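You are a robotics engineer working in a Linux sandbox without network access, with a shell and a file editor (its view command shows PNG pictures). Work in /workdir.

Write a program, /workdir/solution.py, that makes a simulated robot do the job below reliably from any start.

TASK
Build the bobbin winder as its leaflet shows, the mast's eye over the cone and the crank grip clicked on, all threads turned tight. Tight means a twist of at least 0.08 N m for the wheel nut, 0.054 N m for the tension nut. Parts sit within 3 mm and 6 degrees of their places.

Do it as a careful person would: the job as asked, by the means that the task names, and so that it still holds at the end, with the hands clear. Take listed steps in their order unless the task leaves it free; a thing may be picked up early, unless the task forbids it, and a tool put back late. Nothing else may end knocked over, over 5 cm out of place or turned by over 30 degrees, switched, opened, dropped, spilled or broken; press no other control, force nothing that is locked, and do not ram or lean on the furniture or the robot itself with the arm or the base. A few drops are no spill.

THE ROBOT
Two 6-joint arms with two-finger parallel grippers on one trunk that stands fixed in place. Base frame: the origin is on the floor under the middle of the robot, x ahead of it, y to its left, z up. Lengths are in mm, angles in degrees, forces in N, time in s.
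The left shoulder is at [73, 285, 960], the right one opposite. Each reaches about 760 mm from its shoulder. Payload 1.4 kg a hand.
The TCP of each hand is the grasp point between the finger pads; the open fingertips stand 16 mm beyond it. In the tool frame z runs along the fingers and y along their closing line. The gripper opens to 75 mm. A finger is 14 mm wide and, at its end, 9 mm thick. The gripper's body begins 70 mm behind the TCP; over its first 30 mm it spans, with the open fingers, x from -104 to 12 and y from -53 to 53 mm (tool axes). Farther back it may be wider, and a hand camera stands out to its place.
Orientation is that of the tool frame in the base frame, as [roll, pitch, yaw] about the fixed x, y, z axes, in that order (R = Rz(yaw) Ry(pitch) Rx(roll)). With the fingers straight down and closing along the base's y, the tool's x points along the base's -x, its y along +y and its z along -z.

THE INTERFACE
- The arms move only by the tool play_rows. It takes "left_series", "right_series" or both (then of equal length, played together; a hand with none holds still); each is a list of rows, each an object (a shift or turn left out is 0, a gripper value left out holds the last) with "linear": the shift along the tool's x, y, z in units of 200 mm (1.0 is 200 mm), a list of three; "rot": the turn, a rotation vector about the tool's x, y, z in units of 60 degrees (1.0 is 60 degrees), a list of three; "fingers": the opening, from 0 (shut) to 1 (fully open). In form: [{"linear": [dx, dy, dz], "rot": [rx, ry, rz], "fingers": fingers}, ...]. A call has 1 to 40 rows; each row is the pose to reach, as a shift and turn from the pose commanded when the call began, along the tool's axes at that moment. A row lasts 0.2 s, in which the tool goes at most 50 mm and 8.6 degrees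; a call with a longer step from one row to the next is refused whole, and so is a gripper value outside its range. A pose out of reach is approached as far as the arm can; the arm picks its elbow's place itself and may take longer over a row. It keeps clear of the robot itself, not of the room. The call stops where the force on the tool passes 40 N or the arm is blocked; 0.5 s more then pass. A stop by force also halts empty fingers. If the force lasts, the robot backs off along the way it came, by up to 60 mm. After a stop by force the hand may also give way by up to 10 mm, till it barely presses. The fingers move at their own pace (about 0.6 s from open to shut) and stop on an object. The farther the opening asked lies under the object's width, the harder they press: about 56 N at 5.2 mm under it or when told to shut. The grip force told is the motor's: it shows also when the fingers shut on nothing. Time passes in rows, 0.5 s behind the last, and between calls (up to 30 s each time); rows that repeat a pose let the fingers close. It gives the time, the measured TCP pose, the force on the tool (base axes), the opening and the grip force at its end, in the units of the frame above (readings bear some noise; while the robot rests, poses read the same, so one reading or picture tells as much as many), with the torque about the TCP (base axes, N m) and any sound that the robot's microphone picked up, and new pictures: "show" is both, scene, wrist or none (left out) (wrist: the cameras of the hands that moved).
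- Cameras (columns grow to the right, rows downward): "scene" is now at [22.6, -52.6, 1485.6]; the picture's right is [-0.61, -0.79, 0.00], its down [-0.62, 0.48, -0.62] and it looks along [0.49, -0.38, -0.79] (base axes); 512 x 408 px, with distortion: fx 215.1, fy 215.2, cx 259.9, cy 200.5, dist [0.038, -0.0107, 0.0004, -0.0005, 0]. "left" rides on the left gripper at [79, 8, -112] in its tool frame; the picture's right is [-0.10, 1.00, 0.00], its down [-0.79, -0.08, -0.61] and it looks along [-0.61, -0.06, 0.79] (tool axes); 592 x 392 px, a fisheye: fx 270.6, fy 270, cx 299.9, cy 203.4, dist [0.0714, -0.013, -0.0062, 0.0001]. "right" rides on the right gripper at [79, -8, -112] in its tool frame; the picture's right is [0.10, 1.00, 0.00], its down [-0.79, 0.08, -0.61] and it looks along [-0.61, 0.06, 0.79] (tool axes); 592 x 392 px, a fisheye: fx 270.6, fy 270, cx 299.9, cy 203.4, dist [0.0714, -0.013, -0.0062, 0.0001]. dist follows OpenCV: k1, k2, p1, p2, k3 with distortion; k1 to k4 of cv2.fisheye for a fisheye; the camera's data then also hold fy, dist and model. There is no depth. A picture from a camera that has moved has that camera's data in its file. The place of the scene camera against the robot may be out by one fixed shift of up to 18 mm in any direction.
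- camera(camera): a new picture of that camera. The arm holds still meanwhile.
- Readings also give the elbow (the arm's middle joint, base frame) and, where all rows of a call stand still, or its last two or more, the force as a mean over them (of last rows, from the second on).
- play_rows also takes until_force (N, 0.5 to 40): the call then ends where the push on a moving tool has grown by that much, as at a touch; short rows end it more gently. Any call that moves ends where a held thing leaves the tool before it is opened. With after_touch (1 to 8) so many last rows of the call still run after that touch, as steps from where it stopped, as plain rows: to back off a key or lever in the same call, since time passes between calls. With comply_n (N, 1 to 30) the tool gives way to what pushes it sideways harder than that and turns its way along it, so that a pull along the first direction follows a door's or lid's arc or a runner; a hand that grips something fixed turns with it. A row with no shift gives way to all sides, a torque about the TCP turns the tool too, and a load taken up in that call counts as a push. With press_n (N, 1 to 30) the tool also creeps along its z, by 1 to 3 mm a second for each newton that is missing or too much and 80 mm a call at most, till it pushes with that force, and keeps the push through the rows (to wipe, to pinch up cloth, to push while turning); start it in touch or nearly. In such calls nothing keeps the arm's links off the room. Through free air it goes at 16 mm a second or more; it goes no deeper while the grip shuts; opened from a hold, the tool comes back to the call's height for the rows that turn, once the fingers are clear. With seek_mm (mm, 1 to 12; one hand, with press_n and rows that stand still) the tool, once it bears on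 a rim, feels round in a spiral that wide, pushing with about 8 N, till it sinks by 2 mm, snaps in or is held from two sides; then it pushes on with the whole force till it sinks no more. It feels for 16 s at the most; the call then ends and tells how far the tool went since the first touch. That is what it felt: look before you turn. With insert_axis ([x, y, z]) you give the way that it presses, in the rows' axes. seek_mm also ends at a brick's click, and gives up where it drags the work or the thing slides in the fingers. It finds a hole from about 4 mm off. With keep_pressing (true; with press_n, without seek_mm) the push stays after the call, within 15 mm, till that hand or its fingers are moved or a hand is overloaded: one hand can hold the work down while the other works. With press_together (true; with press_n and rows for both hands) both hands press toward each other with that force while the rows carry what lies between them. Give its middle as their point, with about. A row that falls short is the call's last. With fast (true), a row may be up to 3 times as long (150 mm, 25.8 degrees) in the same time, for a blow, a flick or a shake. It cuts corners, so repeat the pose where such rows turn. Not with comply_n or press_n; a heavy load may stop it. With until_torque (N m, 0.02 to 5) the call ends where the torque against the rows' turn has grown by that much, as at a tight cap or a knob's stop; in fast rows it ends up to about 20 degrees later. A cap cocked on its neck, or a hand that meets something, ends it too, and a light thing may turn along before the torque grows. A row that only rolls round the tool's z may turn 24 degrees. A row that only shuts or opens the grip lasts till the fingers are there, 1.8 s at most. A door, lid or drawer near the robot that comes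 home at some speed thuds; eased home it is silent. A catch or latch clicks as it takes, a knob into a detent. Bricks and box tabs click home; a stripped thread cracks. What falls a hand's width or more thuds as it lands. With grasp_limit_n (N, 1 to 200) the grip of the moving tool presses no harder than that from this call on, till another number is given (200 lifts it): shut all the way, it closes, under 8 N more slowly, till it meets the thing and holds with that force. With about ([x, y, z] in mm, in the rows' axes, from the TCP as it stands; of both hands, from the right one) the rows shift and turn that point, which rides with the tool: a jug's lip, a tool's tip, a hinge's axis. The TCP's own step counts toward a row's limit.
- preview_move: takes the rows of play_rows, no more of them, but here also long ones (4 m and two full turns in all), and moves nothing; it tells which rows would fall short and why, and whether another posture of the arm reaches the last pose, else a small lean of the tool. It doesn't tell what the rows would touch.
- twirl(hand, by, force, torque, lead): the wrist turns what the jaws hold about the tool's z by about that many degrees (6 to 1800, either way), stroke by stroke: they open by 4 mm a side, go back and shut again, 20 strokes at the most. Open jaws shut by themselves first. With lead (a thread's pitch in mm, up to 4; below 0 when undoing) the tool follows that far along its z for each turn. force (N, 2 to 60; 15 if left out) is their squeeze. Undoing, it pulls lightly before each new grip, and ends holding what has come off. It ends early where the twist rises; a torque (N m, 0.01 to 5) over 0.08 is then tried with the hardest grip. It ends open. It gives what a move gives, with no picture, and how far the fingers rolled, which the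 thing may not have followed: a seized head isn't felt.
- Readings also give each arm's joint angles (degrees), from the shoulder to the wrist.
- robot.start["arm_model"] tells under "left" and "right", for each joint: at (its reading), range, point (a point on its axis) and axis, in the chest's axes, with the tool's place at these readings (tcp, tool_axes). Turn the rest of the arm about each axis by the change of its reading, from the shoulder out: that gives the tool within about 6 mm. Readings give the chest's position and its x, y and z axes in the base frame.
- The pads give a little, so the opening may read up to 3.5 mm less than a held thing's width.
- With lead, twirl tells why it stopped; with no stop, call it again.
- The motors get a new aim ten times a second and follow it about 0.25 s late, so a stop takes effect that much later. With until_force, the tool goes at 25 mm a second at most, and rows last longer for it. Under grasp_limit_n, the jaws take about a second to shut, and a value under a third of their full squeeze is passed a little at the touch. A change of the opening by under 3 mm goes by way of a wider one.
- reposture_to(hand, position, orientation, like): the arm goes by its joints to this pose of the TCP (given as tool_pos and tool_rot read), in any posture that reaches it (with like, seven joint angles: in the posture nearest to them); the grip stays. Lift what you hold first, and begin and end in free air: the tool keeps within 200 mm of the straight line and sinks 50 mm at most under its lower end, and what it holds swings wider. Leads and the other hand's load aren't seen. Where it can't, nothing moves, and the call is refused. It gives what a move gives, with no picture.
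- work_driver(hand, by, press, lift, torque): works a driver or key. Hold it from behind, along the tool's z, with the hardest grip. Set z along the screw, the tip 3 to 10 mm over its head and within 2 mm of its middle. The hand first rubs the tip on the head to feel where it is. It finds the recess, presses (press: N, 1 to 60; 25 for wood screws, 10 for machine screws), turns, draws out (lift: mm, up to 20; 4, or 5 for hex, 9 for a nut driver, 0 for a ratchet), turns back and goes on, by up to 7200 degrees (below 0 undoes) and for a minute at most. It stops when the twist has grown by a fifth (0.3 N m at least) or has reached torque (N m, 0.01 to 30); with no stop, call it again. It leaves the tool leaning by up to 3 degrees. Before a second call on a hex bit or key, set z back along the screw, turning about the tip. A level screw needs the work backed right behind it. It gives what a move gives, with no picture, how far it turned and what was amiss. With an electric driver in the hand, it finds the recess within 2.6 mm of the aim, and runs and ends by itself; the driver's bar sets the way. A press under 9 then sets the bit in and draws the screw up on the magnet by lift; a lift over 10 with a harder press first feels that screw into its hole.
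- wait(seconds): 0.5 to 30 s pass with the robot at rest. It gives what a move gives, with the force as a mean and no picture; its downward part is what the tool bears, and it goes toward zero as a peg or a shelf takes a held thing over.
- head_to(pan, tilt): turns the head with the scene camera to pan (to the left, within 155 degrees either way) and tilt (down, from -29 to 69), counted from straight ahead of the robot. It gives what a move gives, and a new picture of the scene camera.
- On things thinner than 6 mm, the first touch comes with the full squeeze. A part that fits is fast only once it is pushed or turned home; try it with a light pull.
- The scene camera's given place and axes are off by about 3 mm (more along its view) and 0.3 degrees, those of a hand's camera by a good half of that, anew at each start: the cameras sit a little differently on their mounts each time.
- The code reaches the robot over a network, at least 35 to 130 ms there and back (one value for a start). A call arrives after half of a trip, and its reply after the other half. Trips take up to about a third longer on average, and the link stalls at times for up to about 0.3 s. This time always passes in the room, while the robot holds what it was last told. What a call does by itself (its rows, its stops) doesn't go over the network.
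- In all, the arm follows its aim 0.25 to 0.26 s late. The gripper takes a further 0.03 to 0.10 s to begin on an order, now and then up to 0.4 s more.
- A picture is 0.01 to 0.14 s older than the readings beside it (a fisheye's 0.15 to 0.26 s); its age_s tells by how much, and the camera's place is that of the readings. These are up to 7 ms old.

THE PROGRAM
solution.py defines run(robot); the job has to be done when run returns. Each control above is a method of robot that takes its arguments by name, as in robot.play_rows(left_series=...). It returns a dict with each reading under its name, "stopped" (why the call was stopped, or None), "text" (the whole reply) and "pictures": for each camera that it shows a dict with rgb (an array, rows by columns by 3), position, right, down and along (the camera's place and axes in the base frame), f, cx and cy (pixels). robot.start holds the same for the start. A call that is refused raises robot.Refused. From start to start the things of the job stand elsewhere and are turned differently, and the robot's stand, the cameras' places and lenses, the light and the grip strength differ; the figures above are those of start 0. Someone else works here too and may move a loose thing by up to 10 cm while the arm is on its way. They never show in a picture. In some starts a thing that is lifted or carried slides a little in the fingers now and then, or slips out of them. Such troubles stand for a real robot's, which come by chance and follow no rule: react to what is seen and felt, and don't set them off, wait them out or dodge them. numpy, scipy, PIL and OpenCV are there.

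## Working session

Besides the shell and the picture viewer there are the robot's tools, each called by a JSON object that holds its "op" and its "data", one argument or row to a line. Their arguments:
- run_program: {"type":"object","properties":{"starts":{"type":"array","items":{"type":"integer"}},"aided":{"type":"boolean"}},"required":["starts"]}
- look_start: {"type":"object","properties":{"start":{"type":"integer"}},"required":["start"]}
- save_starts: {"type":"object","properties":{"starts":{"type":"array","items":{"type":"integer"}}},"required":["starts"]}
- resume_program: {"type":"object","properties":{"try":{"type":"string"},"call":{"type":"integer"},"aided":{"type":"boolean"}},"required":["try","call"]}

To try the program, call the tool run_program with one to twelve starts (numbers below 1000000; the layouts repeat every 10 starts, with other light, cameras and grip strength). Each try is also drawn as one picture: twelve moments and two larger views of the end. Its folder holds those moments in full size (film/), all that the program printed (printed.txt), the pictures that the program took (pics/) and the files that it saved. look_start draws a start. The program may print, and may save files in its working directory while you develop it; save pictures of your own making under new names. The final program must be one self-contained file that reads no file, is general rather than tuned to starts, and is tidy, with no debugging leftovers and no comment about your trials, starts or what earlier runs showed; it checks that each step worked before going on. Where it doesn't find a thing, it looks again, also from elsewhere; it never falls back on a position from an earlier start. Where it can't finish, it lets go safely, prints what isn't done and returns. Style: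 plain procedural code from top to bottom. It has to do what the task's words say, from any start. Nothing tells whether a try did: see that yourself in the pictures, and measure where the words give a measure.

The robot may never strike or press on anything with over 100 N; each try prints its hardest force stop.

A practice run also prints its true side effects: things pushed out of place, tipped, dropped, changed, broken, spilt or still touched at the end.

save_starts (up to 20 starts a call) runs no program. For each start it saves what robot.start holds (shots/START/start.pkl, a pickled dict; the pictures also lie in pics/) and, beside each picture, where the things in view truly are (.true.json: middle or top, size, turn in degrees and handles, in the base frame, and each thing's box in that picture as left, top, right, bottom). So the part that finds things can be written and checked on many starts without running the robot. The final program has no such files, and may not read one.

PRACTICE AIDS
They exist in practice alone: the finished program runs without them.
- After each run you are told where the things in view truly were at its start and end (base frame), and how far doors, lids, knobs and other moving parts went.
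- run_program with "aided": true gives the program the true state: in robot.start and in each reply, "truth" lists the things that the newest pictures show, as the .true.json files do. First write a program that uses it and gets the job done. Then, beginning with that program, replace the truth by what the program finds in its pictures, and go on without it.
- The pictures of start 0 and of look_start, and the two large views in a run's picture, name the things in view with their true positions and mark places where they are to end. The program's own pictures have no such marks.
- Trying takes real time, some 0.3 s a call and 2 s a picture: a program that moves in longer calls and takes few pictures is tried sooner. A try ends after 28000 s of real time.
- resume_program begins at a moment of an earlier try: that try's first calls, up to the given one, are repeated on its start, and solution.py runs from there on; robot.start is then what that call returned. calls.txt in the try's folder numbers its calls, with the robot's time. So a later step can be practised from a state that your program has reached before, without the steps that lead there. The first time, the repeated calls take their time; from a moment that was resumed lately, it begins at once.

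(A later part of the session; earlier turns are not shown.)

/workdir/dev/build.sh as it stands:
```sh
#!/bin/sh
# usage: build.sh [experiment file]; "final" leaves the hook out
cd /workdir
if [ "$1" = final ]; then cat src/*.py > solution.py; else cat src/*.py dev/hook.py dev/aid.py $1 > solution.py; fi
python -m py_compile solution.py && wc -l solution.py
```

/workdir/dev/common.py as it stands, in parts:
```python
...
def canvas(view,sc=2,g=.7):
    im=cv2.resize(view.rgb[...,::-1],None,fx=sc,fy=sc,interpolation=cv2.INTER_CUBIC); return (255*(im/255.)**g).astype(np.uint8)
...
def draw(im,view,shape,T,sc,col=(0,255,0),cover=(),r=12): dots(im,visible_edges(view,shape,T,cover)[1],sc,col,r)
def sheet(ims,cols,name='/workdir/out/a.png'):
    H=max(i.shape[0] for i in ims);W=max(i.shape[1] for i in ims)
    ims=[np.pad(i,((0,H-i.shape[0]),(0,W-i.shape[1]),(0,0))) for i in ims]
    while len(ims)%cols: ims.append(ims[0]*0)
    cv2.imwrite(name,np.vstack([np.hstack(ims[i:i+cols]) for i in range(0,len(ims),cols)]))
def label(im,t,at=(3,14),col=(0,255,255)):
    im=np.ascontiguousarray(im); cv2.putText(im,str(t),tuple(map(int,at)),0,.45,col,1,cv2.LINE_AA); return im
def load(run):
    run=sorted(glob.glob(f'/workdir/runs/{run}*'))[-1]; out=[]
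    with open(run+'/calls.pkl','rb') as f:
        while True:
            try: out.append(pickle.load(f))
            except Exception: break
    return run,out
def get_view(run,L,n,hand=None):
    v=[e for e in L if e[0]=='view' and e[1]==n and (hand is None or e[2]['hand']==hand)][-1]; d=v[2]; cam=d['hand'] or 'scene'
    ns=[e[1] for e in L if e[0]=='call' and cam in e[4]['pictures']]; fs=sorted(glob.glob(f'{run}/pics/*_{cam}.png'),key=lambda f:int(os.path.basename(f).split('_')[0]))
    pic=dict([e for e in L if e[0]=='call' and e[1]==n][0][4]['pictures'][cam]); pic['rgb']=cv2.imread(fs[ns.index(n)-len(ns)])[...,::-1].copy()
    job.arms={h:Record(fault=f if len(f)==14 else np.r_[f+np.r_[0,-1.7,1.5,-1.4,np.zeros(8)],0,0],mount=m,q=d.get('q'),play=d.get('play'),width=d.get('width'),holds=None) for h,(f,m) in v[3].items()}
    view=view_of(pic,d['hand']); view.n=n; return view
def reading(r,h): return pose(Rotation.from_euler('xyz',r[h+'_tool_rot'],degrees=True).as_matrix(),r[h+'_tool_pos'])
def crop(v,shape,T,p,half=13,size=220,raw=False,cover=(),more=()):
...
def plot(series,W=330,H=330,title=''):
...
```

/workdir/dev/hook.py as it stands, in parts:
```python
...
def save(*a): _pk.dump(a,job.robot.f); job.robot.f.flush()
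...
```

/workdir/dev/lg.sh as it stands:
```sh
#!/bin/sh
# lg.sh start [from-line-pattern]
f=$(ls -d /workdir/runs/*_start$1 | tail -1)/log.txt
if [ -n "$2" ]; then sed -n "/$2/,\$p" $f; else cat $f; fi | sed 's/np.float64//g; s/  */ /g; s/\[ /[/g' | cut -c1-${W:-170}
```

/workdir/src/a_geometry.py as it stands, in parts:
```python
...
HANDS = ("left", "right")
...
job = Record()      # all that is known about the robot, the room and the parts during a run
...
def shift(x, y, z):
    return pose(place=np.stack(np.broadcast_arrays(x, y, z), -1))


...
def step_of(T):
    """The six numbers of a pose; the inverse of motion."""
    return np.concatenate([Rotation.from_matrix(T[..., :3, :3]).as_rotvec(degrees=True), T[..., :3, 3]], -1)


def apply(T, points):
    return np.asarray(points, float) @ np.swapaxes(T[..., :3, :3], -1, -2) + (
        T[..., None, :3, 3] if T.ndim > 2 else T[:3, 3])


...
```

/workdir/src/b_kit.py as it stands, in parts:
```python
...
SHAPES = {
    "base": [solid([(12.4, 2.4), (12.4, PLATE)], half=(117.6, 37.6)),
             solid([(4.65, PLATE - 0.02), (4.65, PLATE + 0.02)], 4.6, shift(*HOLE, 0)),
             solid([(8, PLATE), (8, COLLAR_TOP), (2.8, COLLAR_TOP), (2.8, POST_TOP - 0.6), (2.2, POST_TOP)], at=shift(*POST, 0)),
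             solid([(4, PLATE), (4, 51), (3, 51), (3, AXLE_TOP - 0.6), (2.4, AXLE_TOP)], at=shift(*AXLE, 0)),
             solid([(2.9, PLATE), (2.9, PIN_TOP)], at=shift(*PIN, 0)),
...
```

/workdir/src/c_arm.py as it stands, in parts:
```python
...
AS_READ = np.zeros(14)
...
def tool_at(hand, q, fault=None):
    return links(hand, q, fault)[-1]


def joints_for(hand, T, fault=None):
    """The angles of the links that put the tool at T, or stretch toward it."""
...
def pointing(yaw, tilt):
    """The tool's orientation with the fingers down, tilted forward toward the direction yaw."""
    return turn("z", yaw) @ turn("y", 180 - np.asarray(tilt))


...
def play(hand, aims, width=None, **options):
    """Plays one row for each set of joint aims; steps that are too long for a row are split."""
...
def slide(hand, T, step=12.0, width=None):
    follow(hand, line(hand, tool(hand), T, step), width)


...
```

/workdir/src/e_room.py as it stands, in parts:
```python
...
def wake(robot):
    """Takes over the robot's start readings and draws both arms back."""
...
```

View /workdir/out/a.png

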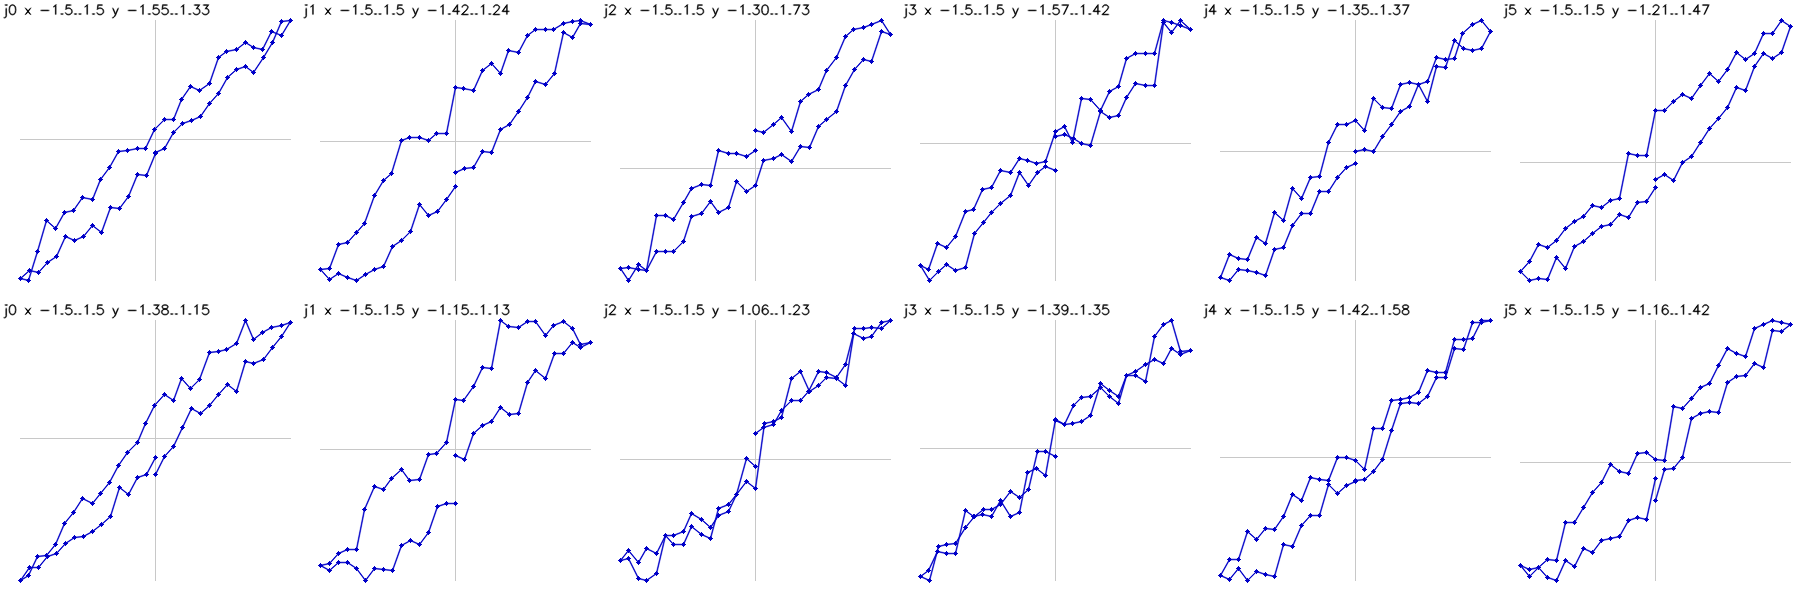

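```bash
cd /workdir; cat > /tmp/a.py <<'E'
exec(open('/workdir/dev/common.py').read())
run,L=load('015_start40')
C={e[1]:e for e in L if e[0]=='call'}
for lo,hi in((81,98),(127,144),(167,179)):
  R=[]
  for e in L:
    if e[0]=='fit' and lo<=e[1]<=hi and e[2]=='base':
        T0,T1,VT=e[3],e[4],e[7]
        r=C[e[1]-1][4]; M=reading(r,'right'); 
        cam=inv(T1)@VT   # camera in true base frame
        camr=inv(T0)@VT  # as read
        m=apply(inv(camr),(52,0,57)); 
        print(e[1],'read',camr[:3,3].round(1),step_of(camr)[:3].round(1),'err at mouth',apply(cam,m)-(52,0,57),'rot err',step_of(cam@inv(camr))[:3])
  print()
E
python /tmp/a.py
```

```text
81 read [  32.1 -124.5  144.8] [  8.1 148.6  90.8] err at mouth [-0.25 -0.06 -0.35] rot err [0.08 0.08 0.03]
83 read [  32.2 -124.2  135.6] [  8.  148.5  91. ] err at mouth [ 0.17 -0.19 -0.27] rot err [ 0.06  0.04 -0.14]
86 read [  32.6 -124.8  145.8] [  7.8 148.8  90.1] err at mouth [ 0.26 -0.33 -0.29] rot err [ 0.1  -0.01 -0.15]
89 read [  32.1 -125.2  145.9] [  8.1 148.2  91. ] err at mouth [ 0.04 -0.05 -0.22] rot err [ 0.1   0.08 -0.05]
92 read [  32.8 -124.7  145.8] [  8.  148.3  91.3] err at mouth [ 0.01 -0.14 -0.21] rot err [ 0.12 -0.05 -0.11]
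95 read [  32.4 -125.7  144.8] [  8.2 148.7  90.5] err at mouth [-0.15 -0.09 -0.09] rot err [ 0.06  0.03 -0.09]
98 read [  33.3 -125.9  143.3] [  7.5 148.7  91. ] err at mouth [-0.03 -0.07 -0.34] rot err [ 0.07 -0.03 -0.1 ]

127 read [ 109.7 -129.1  126.1] [  31.5 -127.1 -103.5] err at mouth [-0.38  0.35 -0.16] rot err [-0.15 -0.06  0.04]
129 read [ 108.8 -128.6  121.1] [  31.2 -126.2 -103.9] err at mouth [ 0.35  1.07 -0.75] rot err [-0.07  0.11 -0.16]
129 read [ 108.8 -128.6  121.1] [  31.2 -126.2 -103.9] err at mouth [1.93 0.06 0.33] rot err [-0.19  0.03 -0.19]
132 read [ 109.7 -131.9  126.7] [  31.7 -127.2 -103.4] err at mouth [ 0.43  0.16 -0.29] rot err [-0.24 -0.02 -0.07]
135 read [ 110.6 -130.7  127.7] [  32.2 -126.4 -103.4] err at mouth [ 0.47  0.22 -0.45] rot err [-0.22 -0.07 -0.04]
138 read [ 110.9 -130.   127.2] [  32.  -126.8 -103.7] err at mouth [ 0.43  0.06 -0.38] rot err [-0.15 -0.02 -0.08]
141 read [ 110.9 -131.   126.1] [  31.8 -126.7 -103.4] err at mouth [ 0.54  0.14 -0.09] rot err [-0.2  -0.04 -0.12]
144 read [ 110.8 -131.7  124.8] [  31.7 -126.9 -103.3] err at mouth [ 0.48  0.22 -0.49] rot err [-0.2  -0.07 -0.13]

167 read [166.4 -49.9 145.3] [  74.4 -108.5  -67.3] err at mouth [-0.41  0.67 -0.03] rot err [ 0.32 -0.    0.45]
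170 read [166.7 -52.9 151.2] [  74.1 -109.5  -66.6] err at mouth [-0.34  0.27  0.54] rot err [ 0.09 -0.09  0.21]
173 read [167.2 -50.2 151. ] [  75.  -108.6  -67.3] err at mouth [ 0.04  0.7  -0.08] rot err [0.07 0.04 0.47]
176 read [167.4 -51.  151.5] [  74.8 -109.2  -67.2] err at mouth [-0.74  0.48  0.29] rot err [ 0.11 -0.19  0.43]
179 read [167.1 -50.8 150.9] [  74.7 -109.   -67.3] err at mouth [-0.61  0.75  0.42] rot err [ 0.15 -0.17  0.4 ]
```

```bash
cd /workdir; cat > /tmp/a.py <<'E'
exec(open('/workdir/dev/common.py').read())
ims=[]
job.arms={h:Record(fault=AS_READ) for h in HANDS}
for k,s in enumerate((40,43)):
    run,L=load(f'016_start{s}')
    S=[e for e in L if e[0]=='stair']; A=np.array([e[2] for e in S]); Q=np.array([e[3] for e in S]); d=np.array([e[1] for e in S])
    TA,TQ=tool_at('right',A),tool_at('right',Q)
    E=np.c_[(TQ-TA)[:,:3,3],Rotation.from_matrix(TQ[:,:3,:3]@np.swapaxes(TA[:,:3,:3],1,2)).as_rotvec(degrees=True)]
    for j in range(6): ims.append(plot([(d[:16],E[:16,j]),(d[15:46],E[15:46,j]),(d[45:],E[45:,j])],300,300,f'c{j}'))
    R=np.diff(E,axis=0); print(np.corrcoef(R.T).round(1),R.std(0)/1.41)
    R=np.diff(Q-A,axis=0); print(np.corrcoef(R.T).round(1),R.std(0)/1.41)
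sheet(ims,6)
E
python /tmp/a.py
```

```text
[[ 1.  -0.3  0.1  0.4 -0.5 -0.4]
 [-0.3  1.  -0.2 -0.1  0.1  0.5]
 [ 0.1 -0.2  1.   0.2 -0.5 -0.4]
 [ 0.4 -0.1  0.2  1.  -0.3 -0.1]
 [-0.5  0.1 -0.5 -0.3  1.   0.5]
 [-0.4  0.5 -0.4 -0.1  0.5  1. ]] [0.22 0.45 0.33 0.09 0.09 0.1 ]
[[ 1.   0.2 -0.2  0.2 -0.6 -0.2]
 [ 0.2  1.  -0.8  0.7  0.   0.4]
 [-0.2 -0.8  1.  -0.9  0.1 -0.2]
 [ 0.2  0.7 -0.9  1.  -0.2  0.3]
 [-0.6  0.   0.1 -0.2  1.   0.5]
 [-0.2  0.4 -0.2  0.3  0.5  1. ]] [0.07 0.09 0.11 0.12 0.1  0.08]
[[ 1.  -0.1  0.3  0.4 -0.6 -0.1]
 [-0.1  1.   0.  -0.  -0.2  0.5]
 [ 0.3  0.   1.   0.2 -0.7 -0. ]
 [ 0.4 -0.   0.2  1.  -0.2  0.1]
 [-0.6 -0.2 -0.7 -0.2  1.   0.1]
 [-0.1  0.5 -0.   0.1  0.1  1. ]] [0.25 0.4  0.41 0.09 0.11 0.12]
[[ 1.   0.  -0.  -0.  -0.6 -0.1]
 [ 0.   1.  -0.8  0.7  0.1  0.2]
 [-0.  -0.8  1.  -0.9 -0.1 -0.2]
 [-0.   0.7 -0.9  1.  -0.   0.2]
 [-0.6  0.1 -0.1 -0.   1.   0.6]
 [-0.1  0.2 -0.2  0.2  0.6  1. ]] [0.07 0.09 0.1  0.12 0.11 0.1 ]
```

View /workdir/out/a.png

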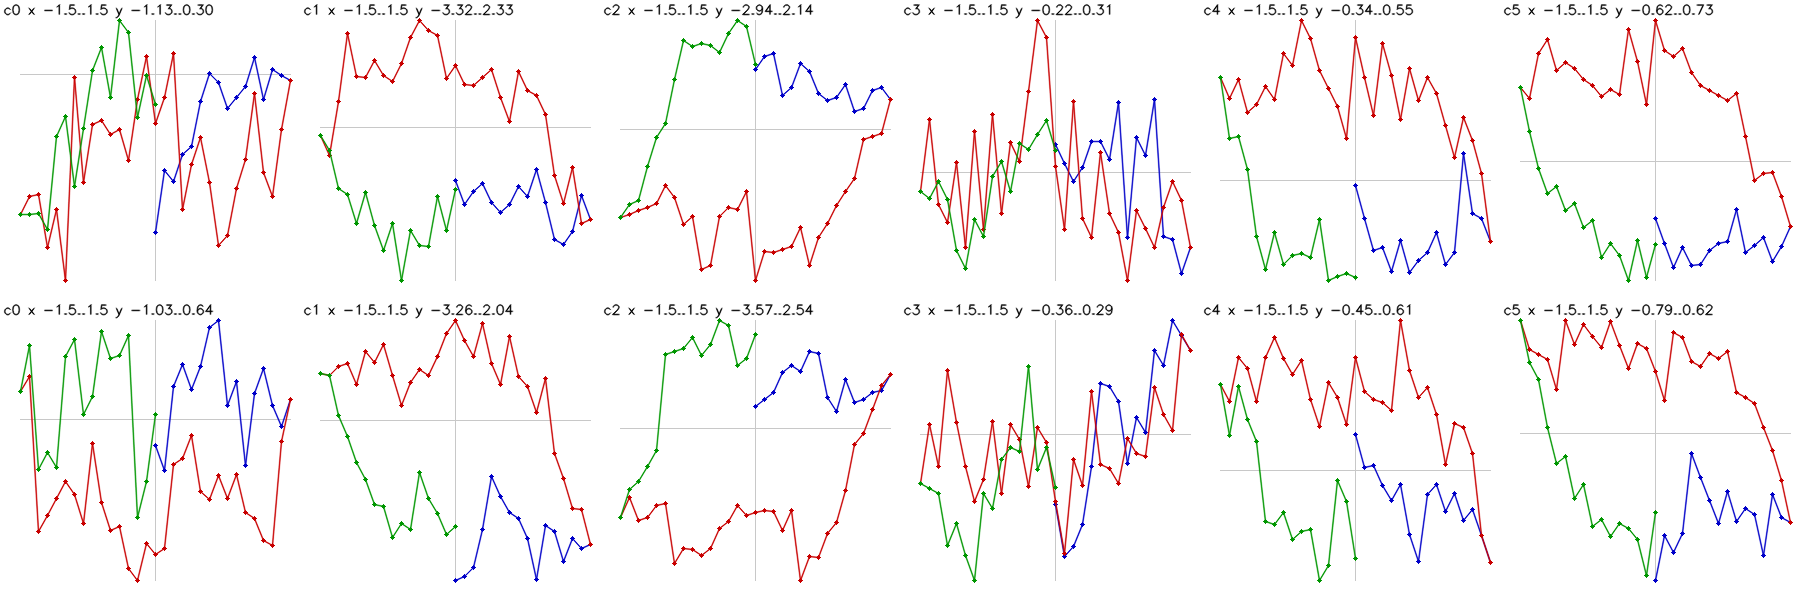

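```bash
cd /workdir; cat > dev/exp8.py <<'E'

def lead_through(h,qs,F):
    arm=job.arms[h]; way=arm.way; last=arm.q; rows=[]
    for q in qs:
        way=np.clip(way+(q-last)/0.06,-1,1); last=q; rows.append(q+F*way)
    arm.way=way; return play(h,rows+rows[-1:])
def main(robot):
    wake(robot); h='right'; arm=job.arms[h]; arm.way=np.zeros(6); rng=np.random.default_rng(1)
    F=np.array([.13,.42,.38,.25,.22,.22])
    for p,T in enumerate([shift(470,-200,900)@pointing(15,20),shift(600,-280,880)@pointing(-30,35),shift(330,-400,900)@pointing(-60,5)]):
        slide(h,T,25)
        for mode,(sw,k) in enumerate([(0,1),(.4,1),(.8,1),(0,-1)]):
            for n in range(6):
                t=shift(*rng.uniform(-1,1,2),0)@T
                J=lambda z:joints_for(h,shift(0,0,z)@t,AS_READ)
                down=np.sign(J(0)-J(5)+1e-3*np.array([1,1,1,1,-1,1])); extra=np.maximum(sw-abs(J(5)-J(7)),0)*down
                if k==1: lead_through(h,[J(4),J(7)-extra,J(7)-extra,J(6)-extra/2,J(5),J(4),J(3),J(2),J(1),J(0)],F)
                else:
                    sg=np.array([1,1,-1,1,1,1.]); arm.way=np.zeros(6)
                    play(h,[J(5)]*2+[J(z)+(-1)**i*a*F*sg for i,(z,a) in enumerate(zip((4,3,2,1,0,0),(1.8,1.6,1.4,1.2,.8,.4))) for _ in range(2)]+[J(0)]*2)
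                save('peck',p,mode,J(0),arm.q)
E
dev/build.sh dev/exp8.py; cat > /tmp/a.py <<'E'
exec(open('/workdir/dev/common.py').read())
job.arms={h:Record(fault=AS_READ) for h in HANDS}
for s in sys.argv[1:]:
    run,L=load(s)
    for p in range(3):
      for m in range(4):
        D=[e for e in L if e[0]=='peck' and e[1]==p and e[2]==m]; lag=np.array([e[3]-e[4] for e in D]); P=np.array([(tool_at('right',e[4])-tool_at('right',e[3]))[:3,3] for e in D])
        print(s,p,m,'mean',lag.mean(0),'first',P[0],'pos',P[1:].mean(0),P[1:].std(0,ddof=1))
E
```

```text
2043 solution.py
```

{"op": "run_program", "data": {
  "starts": [40,43]
}}

```text
start 40: the program ran to its end; ended at 240 s after 79 calls; force stops 0; side effects: none; picture: runs/017_start40/film.png
truly, at the start (base frame, mm): winder base middle [572.0, -241.0, 772.0], turned -82.0 degrees; thrust washer middle [402.0, -104.0, 755.0], turned -80.0 degrees; drive wheel middle [468.0, -608.0, 753.0], turned 116.0 degrees; winder spindle middle [496.0, -476.0, 758.0], turned 66.0 degrees; rubber tyre middle [407.0, -299.0, 744.0], turned -126.0 degrees; plastic bobbin middle [342.0, -234.0, 746.0], turned -16.0 degrees; tension disc middle [412.0, -163.0, 755.0], turned -80.0 degrees; tension disc middle [422.0, -222.0, 755.0], turned -80.0 degrees; tension spring middle [383.0, -387.0, 748.0], turned 47.0 degrees; cone rod middle [589.0, -444.0, 788.0], turned -81.0 degrees; cone seat middle [356.0, -513.0, 754.0], turned 75.0 degrees; winding cone middle [280.0, -401.0, 788.0], turned 39.0 degrees; thread mast middle [524.0, -548.0, 748.0], turned 77.0 degrees; wheel nut middle [424.0, -436.0, 745.0], turned 25.0 degrees; crank grip middle [459.0, -349.0, 757.0], turned 119.0 degrees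; tension nut middle [296.0, -256.0, 745.0], turned -93.0 degrees
truly, at the end (base frame, mm): winder base middle [572.0, -241.0, 772.0], turned -82.0 degrees; thrust washer middle [402.0, -104.0, 755.0], turned -80.0 degrees; drive wheel middle [468.0, -608.0, 753.0], turned 116.0 degrees; winder spindle middle [496.0, -476.0, 758.0], turned 66.0 degrees; rubber tyre middle [407.0, -299.0, 744.0], turned -126.0 degrees; plastic bobbin middle [342.0, -234.0, 746.0], turned -16.0 degrees; tension disc middle [412.0, -163.0, 755.0], turned -80.0 degrees; tension disc middle [422.0, -222.0, 755.0], turned -80.0 degrees; tension spring middle [383.0, -387.0, 748.0], turned 47.0 degrees; cone rod middle [589.0, -444.0, 788.0], turned -81.0 degrees; cone seat middle [356.0, -513.0, 754.0], turned 75.0 degrees; winding cone middle [280.0, -401.0, 788.0], turned 39.0 degrees; thread mast middle [524.0, -548.0, 748.0], turned 77.0 degrees; wheel nut middle [424.0, -436.0, 745.0], turned 25.0 degrees; crank grip middle [459.0, -349.0, 757.0], turned 119.0 degrees; tension nut middle [296.0, -256.0, 745.0], turned -93.0 degrees

start 43: the program ran to its end; ended at 233 s after 79 calls; force stops 0; side effects: none; picture: runs/017_start43/film.png
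truly, at the start (base frame, mm): winder base middle [487.0, -197.0, 772.0], turned -90.0 degrees; thrust washer middle [340.0, -14.0, 755.0], turned -81.0 degrees; drive wheel middle [343.0, -314.0, 753.0], turned -98.0 degrees; winder spindle middle [208.0, -16.0, 758.0], turned 98.0 degrees; rubber tyre middle [215.0, -149.0, 744.0], turned 131.0 degrees; plastic bobbin middle [262.0, -315.0, 746.0], turned 50.0 degrees; tension disc middle [349.0, -73.0, 755.0], turned -81.0 degrees; tension disc middle [358.0, -133.0, 755.0], turned -81.0 degrees; tension spring middle [247.0, -240.0, 748.0], turned 157.0 degrees; cone rod middle [490.0, -403.0, 788.0], turned -89.0 degrees; cone seat middle [313.0, -211.0, 754.0], turned 174.0 degrees; winding cone middle [288.0, -473.0, 788.0], turned 137.0 degrees; thread mast middle [428.0, -465.0, 748.0], turned -136.0 degrees; wheel nut middle [352.0, 73.0, 745.0], turned -74.0 degrees; crank grip middle [474.0, -4.0, 757.0], turned 34.0 degrees; tension nut middle [213.0, -345.0, 745.0], turned 145.0 degrees
truly, at the end (base frame, mm): winder base middle [487.0, -197.0, 772.0], turned -90.0 degrees; thrust washer middle [340.0, -14.0, 755.0], turned -81.0 degrees; drive wheel middle [343.0, -314.0, 753.0], turned -98.0 degrees; winder spindle middle [208.0, -16.0, 758.0], turned 98.0 degrees; rubber tyre middle [215.0, -149.0, 744.0], turned 131.0 degrees; plastic bobbin middle [262.0, -315.0, 746.0], turned 50.0 degrees; tension disc middle [349.0, -73.0, 755.0], turned -81.0 degrees; tension disc middle [358.0, -133.0, 755.0], turned -81.0 degrees; tension spring middle [247.0, -240.0, 748.0], turned 157.0 degrees; cone rod middle [490.0, -403.0, 788.0], turned -89.0 degrees; cone seat middle [313.0, -211.0, 754.0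], turned 174.0 degrees; winding cone middle [288.0, -473.0, 788.0], turned 137.0 degrees; thread mast middle [428.0, -465.0, 748.0], turned -136.0 degrees; wheel nut middle [352.0, 73.0, 745.0], turned -74.0 degrees; crank grip middle [474.0, -4.0, 757.0], turned 34.0 degrees; tension nut middle [213.0, -345.0, 745.0], turned 145.0 degrees
```

```bash
cd /workdir; python /tmp/a.py 017_start40 017_start43
```

```text
017_start40 0 0 mean [-0.07 -0.06 -0.28  0.08  0.06  0.06] first [-0.22 -0.3  -1.3 ] pos [-1.47  0.12 -1.88] [0.39 0.61 0.97]
017_start40 0 1 mean [-0.01 -0.03 -0.22  0.01 -0.   -0.11] first [-1.06 -0.28 -1.2 ] pos [-1.15 -0.25 -1.38] [0.35 0.34 0.49]
017_start40 0 2 mean [-0.01 -0.05 -0.3   0.14 -0.1  -0.06] first [-1.52 -0.15 -2.6 ] pos [-0.94  0.08 -1.54] [0.39 0.43 0.54]
017_start40 0 3 mean [-0.06  0.1  -0.13 -0.01  0.06  0.07] first [0.02 0.14 0.6 ] pos [-0.76  0.14 -0.04] [0.29 0.78 0.71]
017_start40 1 0 mean [-0.02 -0.15 -0.18 -0.06 -0.03  0.04] first [-1.3   0.46 -3.4 ] pos [-1.3   0.08 -2.34] [0.36 0.38 0.68]
017_start40 1 1 mean [ 0.01  0.05 -0.25 -0.03  0.05 -0.13] first [-2.45 -0.71 -1.7 ] pos [-1.04 -0.33 -0.92] [0.34 0.42 0.4 ]
017_start40 1 2 mean [-0.03  0.01 -0.49  0.18  0.11 -0.01] first [-1.79 -0.65 -2.8 ] pos [-1.51 -0.13 -2.34] [0.59 0.43 0.51]
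017_start40 1 3 mean [-0.06  0.22 -0.32  0.11  0.07  0.07] first [-0.26 -0.13  1.3 ] pos [-0.82  0.41  0.18] [0.95 0.4  0.99]
017_start40 2 0 mean [-0.01 -0.09 -0.26  0.05 -0.01 -0.01] first [-1.61  1.23 -1.1 ] pos [-1.1   0.51 -1.52] [0.72 0.65 0.5 ]
017_start40 2 1 mean [-0.06 -0.11 -0.21 -0.04  0.04 -0.07] first [-0.79  0.51 -1.7 ] pos [-1.42  0.8  -1.26] [0.63 0.45 0.67]
017_start40 2 2 mean [-0.06 -0.14 -0.14 -0.06  0.07  0.03] first [-1.17  1.32 -0.8 ] pos [-0.97  0.47 -1.26] [0.36 0.38 0.4 ]
017_start40 2 3 mean [-0.01  0.06 -0.12 -0.01 -0.07 -0.01] first [-1.14  0.55  0.4 ] pos [-0.37  0.46 -0.26] [0.64 0.11 0.26]
017_start43 0 0 mean [ 0.03 -0.2  -0.02 -0.13  0.01 -0.03] first [-1.12 -1.1  -1.8 ] pos [-0.69 -0.34 -1.54] [0.21 0.63 0.3 ]
017_start43 0 1 mean [ 0.01 -0.15 -0.17  0.11  0.02 -0.1 ] first [ 0.14  0.02 -1.7 ] pos [-0.61 -0.37 -1.8 ] [0.26 0.45 0.29]
017_start43 0 2 mean [-0.01 -0.02 -0.2   0.    0.   -0.01] first [-1.22  0.25 -1.  ] pos [-1.   -0.3  -1.14] [0.48 0.5  0.62]
017_start43 0 3 mean [-0.06 -0.08  0.11 -0.13  0.07  0.04] first [-0.58 -0.26 -0.4 ] pos [-0.04  0.36 -0.02] [0.29 0.22 0.61]
017_start43 1 0 mean [-0.04 -0.16 -0.09  0.02  0.01  0.04] first [-0.5   1.66 -1.8 ] pos [-0.6 -0.  -2. ] [0.53 0.59 1.01]
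017_start43 1 1 mean [ 0.    0.02 -0.18  0.04  0.07 -0.06] first [-0.65 -0.21 -0.8 ] pos [-0.7  -0.33 -0.78] [0.34 0.37 0.67]
017_start43 1 2 mean [ 0.01 -0.04 -0.03 -0.13  0.12  0.11] first [-0.69 -0.25 -1.1 ] pos [-0.65 -0.51 -0.56] [0.61 0.56 0.42]
017_start43 1 3 mean [-0.04 -0.08  0.08 -0.08  0.09  0.1 ] first [-0.06 -0.13 -0.8 ] pos [-0.02  0.21 -0.2 ] [0.65 0.14 0.86]
017_start43 2 0 mean [-0.04 -0.13 -0.18  0.07 -0.02  0.  ] first [-0.41  0.63 -0.6 ] pos [-0.68  0.59 -1.42] [0.41 0.31 0.39]
017_start43 2 1 mean [-0.02 -0.04 -0.28  0.09  0.03  0.05] first [-1.09  0.81 -1.7 ] pos [-1.06  0.5  -1.18] [0.36 0.48 0.7 ]
017_start43 2 2 mean [-0.03 -0.08 -0.2   0.    0.01  0.02] first [-0.97  1.12 -0.3 ] pos [-1.03  0.47 -1.3 ] [0.18 0.4  0.6 ]
017_start43 2 3 mean [-0.04  0.05  0.03 -0.08 -0.08  0.03] first [0.56 0.45 1.1 ] pos [-0.03  0.48  0.24] [0.47 0.37 0.88]
```

```bash
cd /workdir; cat dev/sub.py; for s in 40 43 47; do tail -1 runs/015_start$s/log.txt; done; W=190 dev/lg.sh 47 >/dev/null 2>&1; sed -n '/STEP 13/,$p' runs/015_start47/log.txt | sed 's/np.float64//g; s/  */ /g; s/\[ /[/g' | cut -c1-180; grep -A30 'STEP 11 rod 0' runs/015_start47/log.txt | sed 's/np.float64//g; s/  */ /g; s/\[ /[/g' | cut -c1-180
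```

```text
def sub(f,a,b,n=1):
    f=[x for x in __import__('glob').glob('/workdir/src/*.py') if x.split('/')[-1].startswith(f)][0] if '/' not in f else f
    s=open(f).read(); assert a in s,(f,a); open(f,'w').write(s.replace(a,b,n))
def between(f,a,b,new):
    f=[x for x in __import__('glob').glob('/workdir/src/*.py') if x.split('/')[-1].startswith(f)][0] if '/' not in f else f
    s=open(f).read(); i=s.index(a); j=s.index(b,i+1) if b else len(s); open(f,'w').write(s[:i]+new+s[j:])
[378 739] END cpu 106.7
[487 832] END cpu 105.97
[244 480] END cpu 127.4
[121 233] STEP 13 cone 0
[123 238] see cone inspect sc 0.73 col 0.5 moved [-1.4 -0.1 2.1]
[123 238] pick cone right tilt 5 at [-1. 0. 62.]
[125 241] see cone pick sc 0.76 col 0.5 moved [-0.3 -0.3 1.7]
[127 244] see cone pick sc 0.66 col 0.57 moved [-0.8 0.3 -0.4]
[130 248] see cone pick sc 0.66 col 0.56 moved [0.1 -1. 0.3]
[133 252] see cone pick sc 0.68 col 0.57 moved [0.4 0.3 0.1]
[136 256] see cone pick sc 0.71 col 0.58 moved [-0.5 0.8 -0. ]
[139 260] picked w 30.5 sc 0.64 slip [0.3 0.1 0. -0.3 0.3 -0. ] err [0.1 -1.2 -1.6 1. -120. ]
[141 263] near [-0. 1.1 18.3] true [0.7 0.6 16.9 1. -107. ] lean 0.3 slip [-0.2 0.3 -0.1] sc 0.65 0.77 F [-1. 0. 1.]
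[144 268] near [-0.2 0.3 1.9] true [1. -0.3 0.9 0. -107. ] lean 0.4 slip [-0.3 0.2 -0.1] sc 0.65 0.78 F [-1. -0. 0.]
[146 270] touch [-1. -0.8 -8. ] true [0.3 -1.6 -9.1 0. -107. ] lean 0.3 slip [-0.3 0.2 -0.1] sc 0.66 0.79 F [-1. -0. -0.]
[148 274] touch [-0.8 -1.9 -66.1] true [0.6 -2.6 -67.1 1. -107. ] lean 0.3 slip [-0.2 -0.1 0. ] sc 0.67 0.78 F [1. -1. 4.]
[152 279] mounted cone 0.38 333 [-95.6 -5.2 22.5] lean 0.1
[152 279] seated False true [-0.1 -3.1 24.5 0. -107. ]
[152 279] STEP 13 cone 1
[154 283] see cone inspect sc 0.71 col 0.52 moved [1.7 -0.4 -0.1]
[154 283] pick cone right tilt 15 at [-2. 0. 62.]
[156 286] see cone pick sc 0.68 col 0.51 moved [0.5 0.5 -0.4]
[159 291] see cone pick sc 0.65 col 0.61 moved [-0.8 -0.1 -0.3]
[162 295] picked w 30.6 sc 0.61 slip [0. 0.3 -0. -0.3 0.1 0.1] err [0.7 -1.5 -1.6 1. -107. ]
[164 296] near [0.5 -1.8 15. ] true [1.4 -2.4 14.9 0. -107. ] lean 0.1 slip [-0.4 0.2 0.1] sc 0.64 0.78 F [0. -0. -1.]
[167 301] near [-0.6 1. 3.2] true [0.4 0.5 1.9 0. -107. ] lean 0.3 slip [-0.4 0.2 0.1] sc 0.62 0.78 F [1. 0. 1.]
[170 305] near [-1.6 -1. 5.9] true [-0.6 -2. 4.9 1. -107. ] lean 0.3 slip [-0.4 0.2 0.1] sc 0.64 0.77 F [0. -1. -1.]
[173 309] near [-0.1 0.2 5.1] true [1. -0.4 3.9 0. -107. ] lean 0.1 slip [-0.3 0.2 0.1] sc 0.65 0.77 F [0. 0. -0.]
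[175 312] touch [0.1 -0.8 -7.9] true [0.4 -1.6 -9.1 0. -107. ] lean 0.3 slip [-0.4 0.2 0.1] sc 0.62 0.78 F [0. 1. 0.]
[177 316] touch [-0.6 -1.6 -66.5] true [0.7 -2.6 -67.1 0. -107. ] lean 0.1 slip [-0.2 -0.2 0. ] sc 0.65 0.74 F [1. -0. 4.]
[181 322] mounted cone 0.29 349 [-95.3 -4.9 22.2] lean 0.6
[181 322] seated False true [-0.2 -3.1 24.5 0. -107. ]
[181 322] CHECKPOINT cone
[181 322] STEP 14 mast 0
[183 328] see mast inspect sc 0.62 col 0.92 moved [0.9 3.1 2.5]
[185 331] see mast inspect sc 0.55 col 0.91 moved [0.4 -1.2 -2.7]
[185 331] pick mast right tilt 7 at [5. -7. 127.]
[187 351] see mast pick sc 0.67 col 0.89 moved [2.4 -1.9 -0.5]
[189 355] see mast pick sc 0.64 col 0.88 moved [0.2 0.4 0.5]
[193 360] picked w 2.2 sc 0.64 slip [0.6 0.5 -0. -0.7 1.5 0.2] err [4.2 3.6 4.6 92. 131. ]
[200 373] laid mast [278. -531. 746.] err [-5.6 1.9 0.9 92. -122. ]
[202 378] see mast inspect sc 0.6 col 0.92 moved [-5.3 -4.7 2. ]
[204 382] see mast inspect sc 0.6 col 0.91 moved [1.9 -2.6 2.3]
[204 382] pick mast right tilt 37 at [4. -6. 63.]
[206 404] see mast pick sc 0.76 col 0.95 moved [-0. 1.8 0.2]
[209 409] see mast pick sc 0.69 col 0.95 moved [-0.2 0.7 -0.9]
[212 413] see mast pick sc 0.68 col 0.94 moved [0.1 0.2 0.3]
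[215 417] see mast pick sc 0.66 col 0.93 moved [-0.1 0.2 -0. ]
[218 421] see mast pick sc 0.67 col 0.94 moved [-0.2 0.7 0.7]
[220 424] TROUBLE the fingers missed the mast
[222 427] STEP 14 mast 1
[224 432] see mast inspect sc 0.55 col 0.93 moved [-4.4 2. -0. ]
[226 436] see mast inspect sc 0.58 col 0.92 moved [2.9 -3.9 -0.4]
[226 436] pick mast right tilt 38 at [4. -6. 63.]
[228 457] see mast pick sc 0.6 col 0.92 moved [-0.2 -1.3 -0.6]
[231 462] see mast pick sc 0.42 col 0.89 moved [-0. -0.8 -0.3]
[234 466] see mast pick sc 0.4 col 0.9 moved [-0.4 -0.3 -0.4]
[237 470] see mast pick sc 0.38 col 0.9 moved [0.8 0.6 -1.7]
[240 474] see mast pick sc 0.42 col 0.91 moved [0.1 -0.7 -1.3]
[242 477] TROUBLE the fingers missed the mast
[244 480] CHECKPOINT mast
[244 480] END cpu 127.4
[45 118] STEP 11 rod 0
[47 128] see rod inspect sc 0.79 col 0.68 moved [-0.1 0.3 0. ]
[47 128] pick rod right tilt 21 at [1. 3. 52.]
[49 131] see rod pick sc 0.83 col 0.64 moved [0.1 0.3 0.1]
[52 136] see rod pick sc 0.8 col 0.7 moved [0.4 -0.1 -0.2]
[55 140] see rod pick sc 0.81 col 0.7 moved [-0.8 -1.1 -0.5]
[58 144] see rod pick sc 0.77 col 0.72 moved [0.8 0.3 0.3]
[61 148] see rod pick sc 0.77 col 0.71 moved [-0.1 -0.7 0.1]
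[64 152] picked w 4.9 sc 0.66 slip [0.5 -0.3 0. 0.1 0. 0.4] err [2.3 1.1 0.5 1. -166. ]
[66 156] near [-1.4 -0.4 17.7] true [-1.5 1. 19.5 0. -141. ] lean 1.0 slip [0. -0.1 -0. ] sc 0.62 0.77 F [1. -1. -0.]
[69 160] near [0.9 -1.1 5.4] true [1.3 -1.2 7.5 0. -141. ] lean 0.3 slip [0.2 0.1 -0.2] sc 0.59 0.72 F [-0. -1. 0.]
[72 164] near [-1.2 -0.4 3.9] true [-1.2 0. 6.5 1. -141. ] lean 0.1 slip [0.2 0. -0.1] sc 0.63 0.75 F [-0. 0. -0.]
[75 168] near [-1.6 0.5 4. ] true [-1.2 0. 5.5 1. -141. ] lean 0.4 slip [0.2 0. -0. ] sc 0.59 0.74 F [0. -0. 0.]
[77 170] near [0.6 0.2 3.1] true [0.7 0.7 5.5 1. -141. ] lean 0.2 slip [0.1 -0.1 -0.1] sc 0.62 0.74 F [0. 0. -0.]
[79 173] touch [0.7 -0.7 -7.7] true [0.7 0.7 -6.5 0. -141. ] lean 0.3 slip [-0.1 -0.9 0.7] sc 0.7 0.74 F [1. 0. 1.]
[81 174] touch [0.6 -1.3 -15.5] true [0.7 0.7 -14.5 0. -141. ] lean 0.4 slip [-0.1 -0.1 0.1] sc 0.78 0.75 F [0. 0. 2.]
[85 179] mounted rod 0.71 114 [-94.9 -4.9 6.6] lean 0.2
[85 179] seated True true [0.7 0.7 5.5 0. -141. ]
[85 179] CHECKPOINT rod
[85 179] STEP 12 seat 0
[87 184] see seat inspect sc 0.79 col 0.89 moved [-0.6 0.9 2.3]
[87 184] pick seat right tilt 10 at [-2. 0. 27.]
[89 187] see seat pick sc 0.73 col 0.6 moved [1.5 -0.5 1.6]
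[91 190] see seat pick sc 0.68 col 0.31 moved [-0.3 0.5 -0.1]
[94 194] see seat pick sc 0.63 col 0.28 moved [-0.2 -0.8 -0.1]
[97 198] picked w 20.6 sc 0.75 slip [0.1 0.8 0. -0. 0.1 0.2] err [0.6 0. -1.4 0. -137. ]
[99 202] near [0.2 -0.6 21.6] true [1. -0.3 20.4 1. -124. ] lean 1.6 slip [0.3 0. 0.1] sc 0.77 0.79 F [-1. -0. -0.]
[102 206] near [-0.1 0.7 0.8] true [0.6 0.6 0.4 1. -152. ] lean 0.9 slip [0.1 0.1 0.2] sc 0.69 0.79 F [1. 1. 0.]
[105 210] near [-0.7 0.1 2.4] true [-0.4 0.2 2.4 1. -152. ] lean 0.3 slip [0.2 0.1 0.1] sc 0.72 0.78 F [0. -0. 1.]
[107 213] near [-0.4 -0.7 4.2] true [-0.2 -0.8 3.4 0. -152. ] lean 0.1 slip [0.1 0.1 0.2] sc 0.74 0.79 F [0. -1. 0.]
[110 217] near [-0.8 0. 2.9] true [-0.5 0. 2.5 1. -152. ] lean 0.3 slip [0.2 0.1 0.1] sc 0.72 0.79 F [1. -0. 0.]
```

```bash
cd /workdir; cat > dev/showfit.py <<'E'
# showfit.py run n1,n2,... [kind] : pictures with the fits drawn in
exec(open('/workdir/dev/common.py').read())
run,L=load(sys.argv[1]); ims=[]; sc=float(os.environ.get('SC',1.3))
for n in map(int,sys.argv[2].split(',')):
    v=get_view(run,L,n); im=canvas(v,sc); last={}
    for e in L:
        if e[0]=='fit' and e[1]==n and isinstance(e[2],str) and (len(sys.argv)<4 or e[2] in sys.argv[3].split(',')) and e[5]>=last.get(e[2],(0,)*6)[5]: last[e[2]]=e
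    for e in last.values(): v.T=e[7]; draw(im,v,SHAPES[e[2]],e[4],sc,(0,255,0) if e[2]!='base' else (255,0,255),e[8],9)
    ims.append(label(im,f'{n} '+' '.join(f'{k} {e[5]:.2f}' for k,e in last.items())))
sheet(ims,int(os.environ.get('COLS',2)))
E
python dev/showfit.py 015_start47 206,218,228,240 mast; python - <<'E'
exec(open('/workdir/dev/common.py').read())
run,L=load('015_start47')
for e in L:
    if e[0]=='call' and e[1] in (200,217,219,220,221,222,239,241,242) :
        r=e[4]; print(e[1],e[2],r.get('right_tool_pos'),r.get('right_tool_rot'),r.get('right_grip_width'),r.get('right_wrist_force'),[t for t in r.get('truth',[]) if 'mast' in t['name']])
E
```

```text
200 play_rows [365.9, -457.6, 809.8] [176.6, 9.7, -141.6] 16.3 [1.0, 0.9, -0.4] [{'name': 'thread mast', 'centre': [306.0, -461.0, 748.0], 'size': [66.0, 49.0, 158.0], 'yaw': -50.0, 'tilt': 92, 'foot_top_z': [706.0, 789.0]}]
217 play_rows [313.8, -498.1, 761.6] [178.1, -37.5, -141.9] 18.2 [1.2, 1.1, 7.8] [{'name': 'thread mast', 'centre': [307.0, -461.0, 748.0], 'size': [66.0, 49.0, 158.0], 'yaw': -50.0, 'tilt': 92, 'foot_top_z': [706.0, 789.0]}]
219 play_rows [314.0, -498.5, 761.4] [178.0, -37.7, -141.8] 18.2 [2.4, 3.2, 10.4] [{'name': 'thread mast', 'centre': [307.0, -461.0, 748.0], 'size': [66.0, 49.0, 158.0], 'yaw': -50.0, 'tilt': 92, 'foot_top_z': [706.0, 789.0]}]
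220 play_rows [310.1, -497.9, 762.1] [177.3, -38.3, -141.4] 0.1 [1.2, 1.4, 9.8] [{'name': 'thread mast', 'centre': [306.0, -461.0, 754.0], 'size': [66.0, 49.0, 158.0], 'yaw': -51.0, 'tilt': 92, 'foot_top_z': [717.0, 791.0]}]
221 play_rows [309.8, -499.0, 761.6] [177.6, -38.3, -141.7] 13.9 [0.6, 0.8, 10.9] [{'name': 'thread mast', 'centre': [303.0, -458.0, 748.0], 'size': [66.0, 49.0, 158.0], 'yaw': -51.0, 'tilt': 92, 'foot_top_z': [706.0, 789.0]}]
222 play_rows [321.6, -481.0, 792.7] [175.5, -38.4, -141.7] 14.0 [-0.2, -0.3, 0.0] [{'name': 'thread mast', 'centre': [303.0, -458.0, 748.0], 'size': [66.0, 49.0, 158.0], 'yaw': -51.0, 'tilt': 92, 'foot_top_z': [706.0, 789.0]}]
239 play_rows [311.7, -499.8, 761.6] [177.2, -37.3, -141.2] 17.8 [3.1, 1.3, 7.3] [{'name': 'thread mast', 'centre': [303.0, -458.0, 748.0], 'size': [66.0, 49.0, 158.0], 'yaw': -51.0, 'tilt': 92, 'foot_top_z': [706.0, 789.0]}]
241 play_rows [311.8, -499.9, 761.3] [177.2, -37.3, -141.2] 17.9 [3.7, 2.6, 9.9] [{'name': 'thread mast', 'centre': [303.0, -458.0, 748.0], 'size': [66.0, 49.0, 158.0], 'yaw': -51.0, 'tilt': 92, 'foot_top_z': [706.0, 789.0]}]
242 play_rows [310.4, -501.7, 762.1] [177.3, -38.1, -141.1] 0.0 [1.1, 0.7, 10.4] [{'name': 'thread mast', 'centre': [307.0, -465.0, 755.0], 'size': [66.0, 49.0, 158.0], 'yaw': -51.0, 'tilt': 92, 'foot_top_z': [718.0, 791.0]}]
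```

View /workdir/out/a.png

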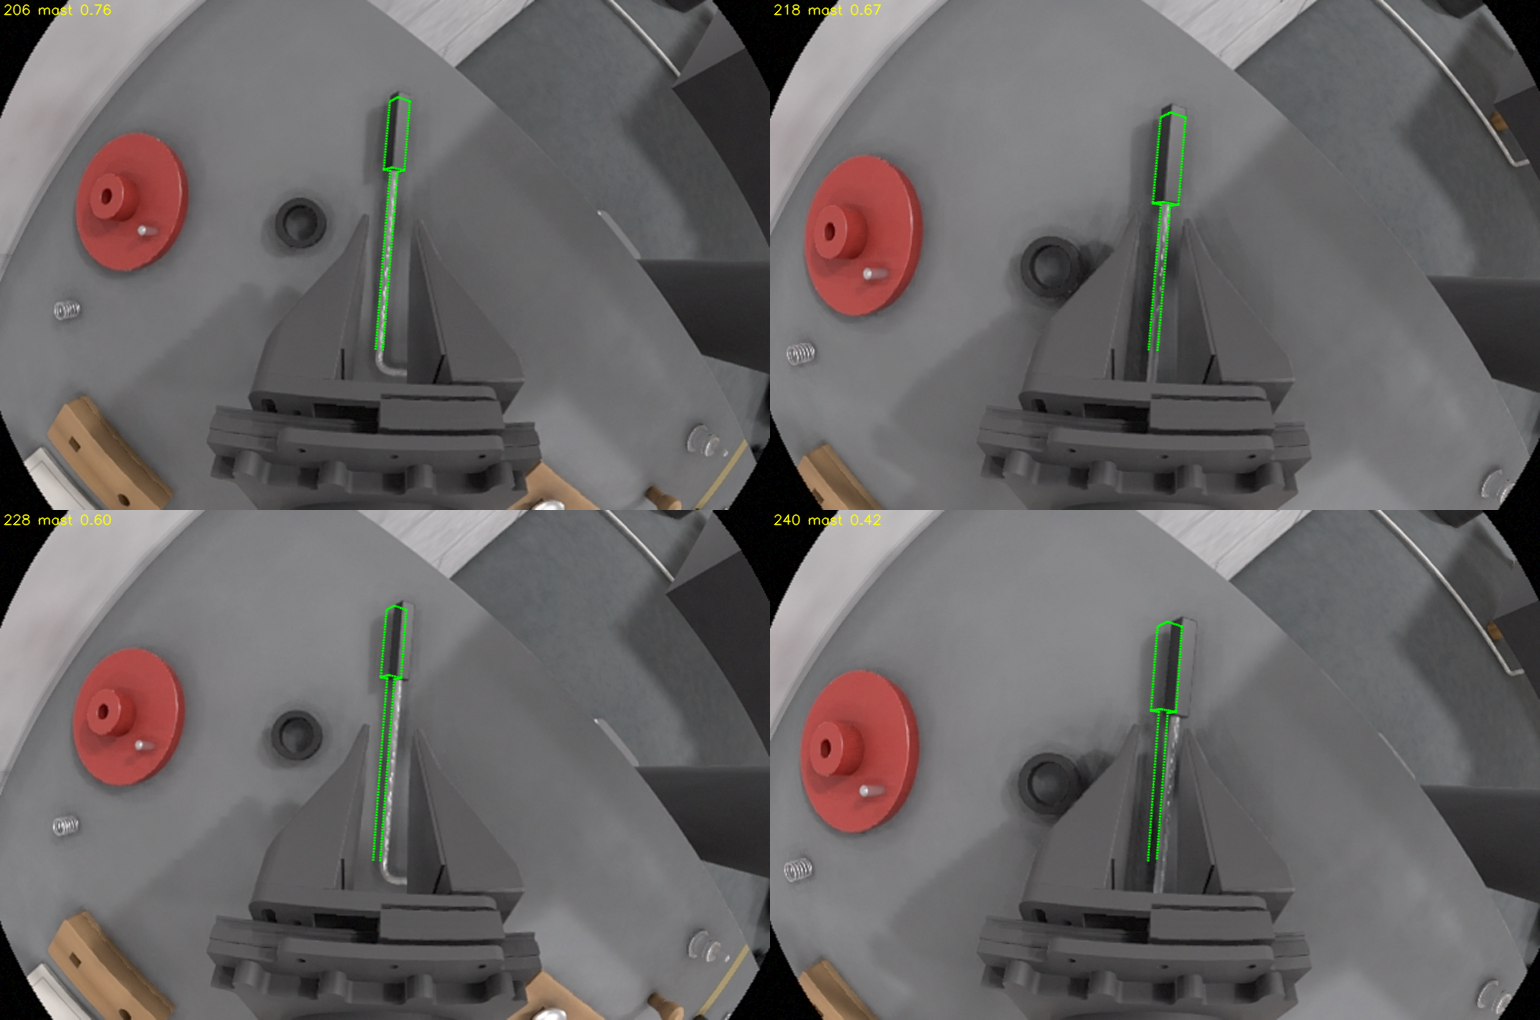

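```bash
cd /workdir; cat > /tmp/a.py <<'E'
exec(open('/workdir/dev/common.py').read())
run,L=load('015_start47'); ims=[]
for n in (183,185,187,189,193,202,204,206,218,228,240,226):
    v=get_view(run,L,n); F=[e for e in L if e[0]=='fit' and e[1]==n and e[2]=='mast']
    e=max(F,key=lambda e:e[5]); v.T=e[7]
    ims+=[label(crop(v,SHAPES['mast'],e[4],(0,0,20),32,300,raw=r),n) for r in (True,False)]
sheet(ims,6)
E
python /tmp/a.py
```

```text
(no output)
```

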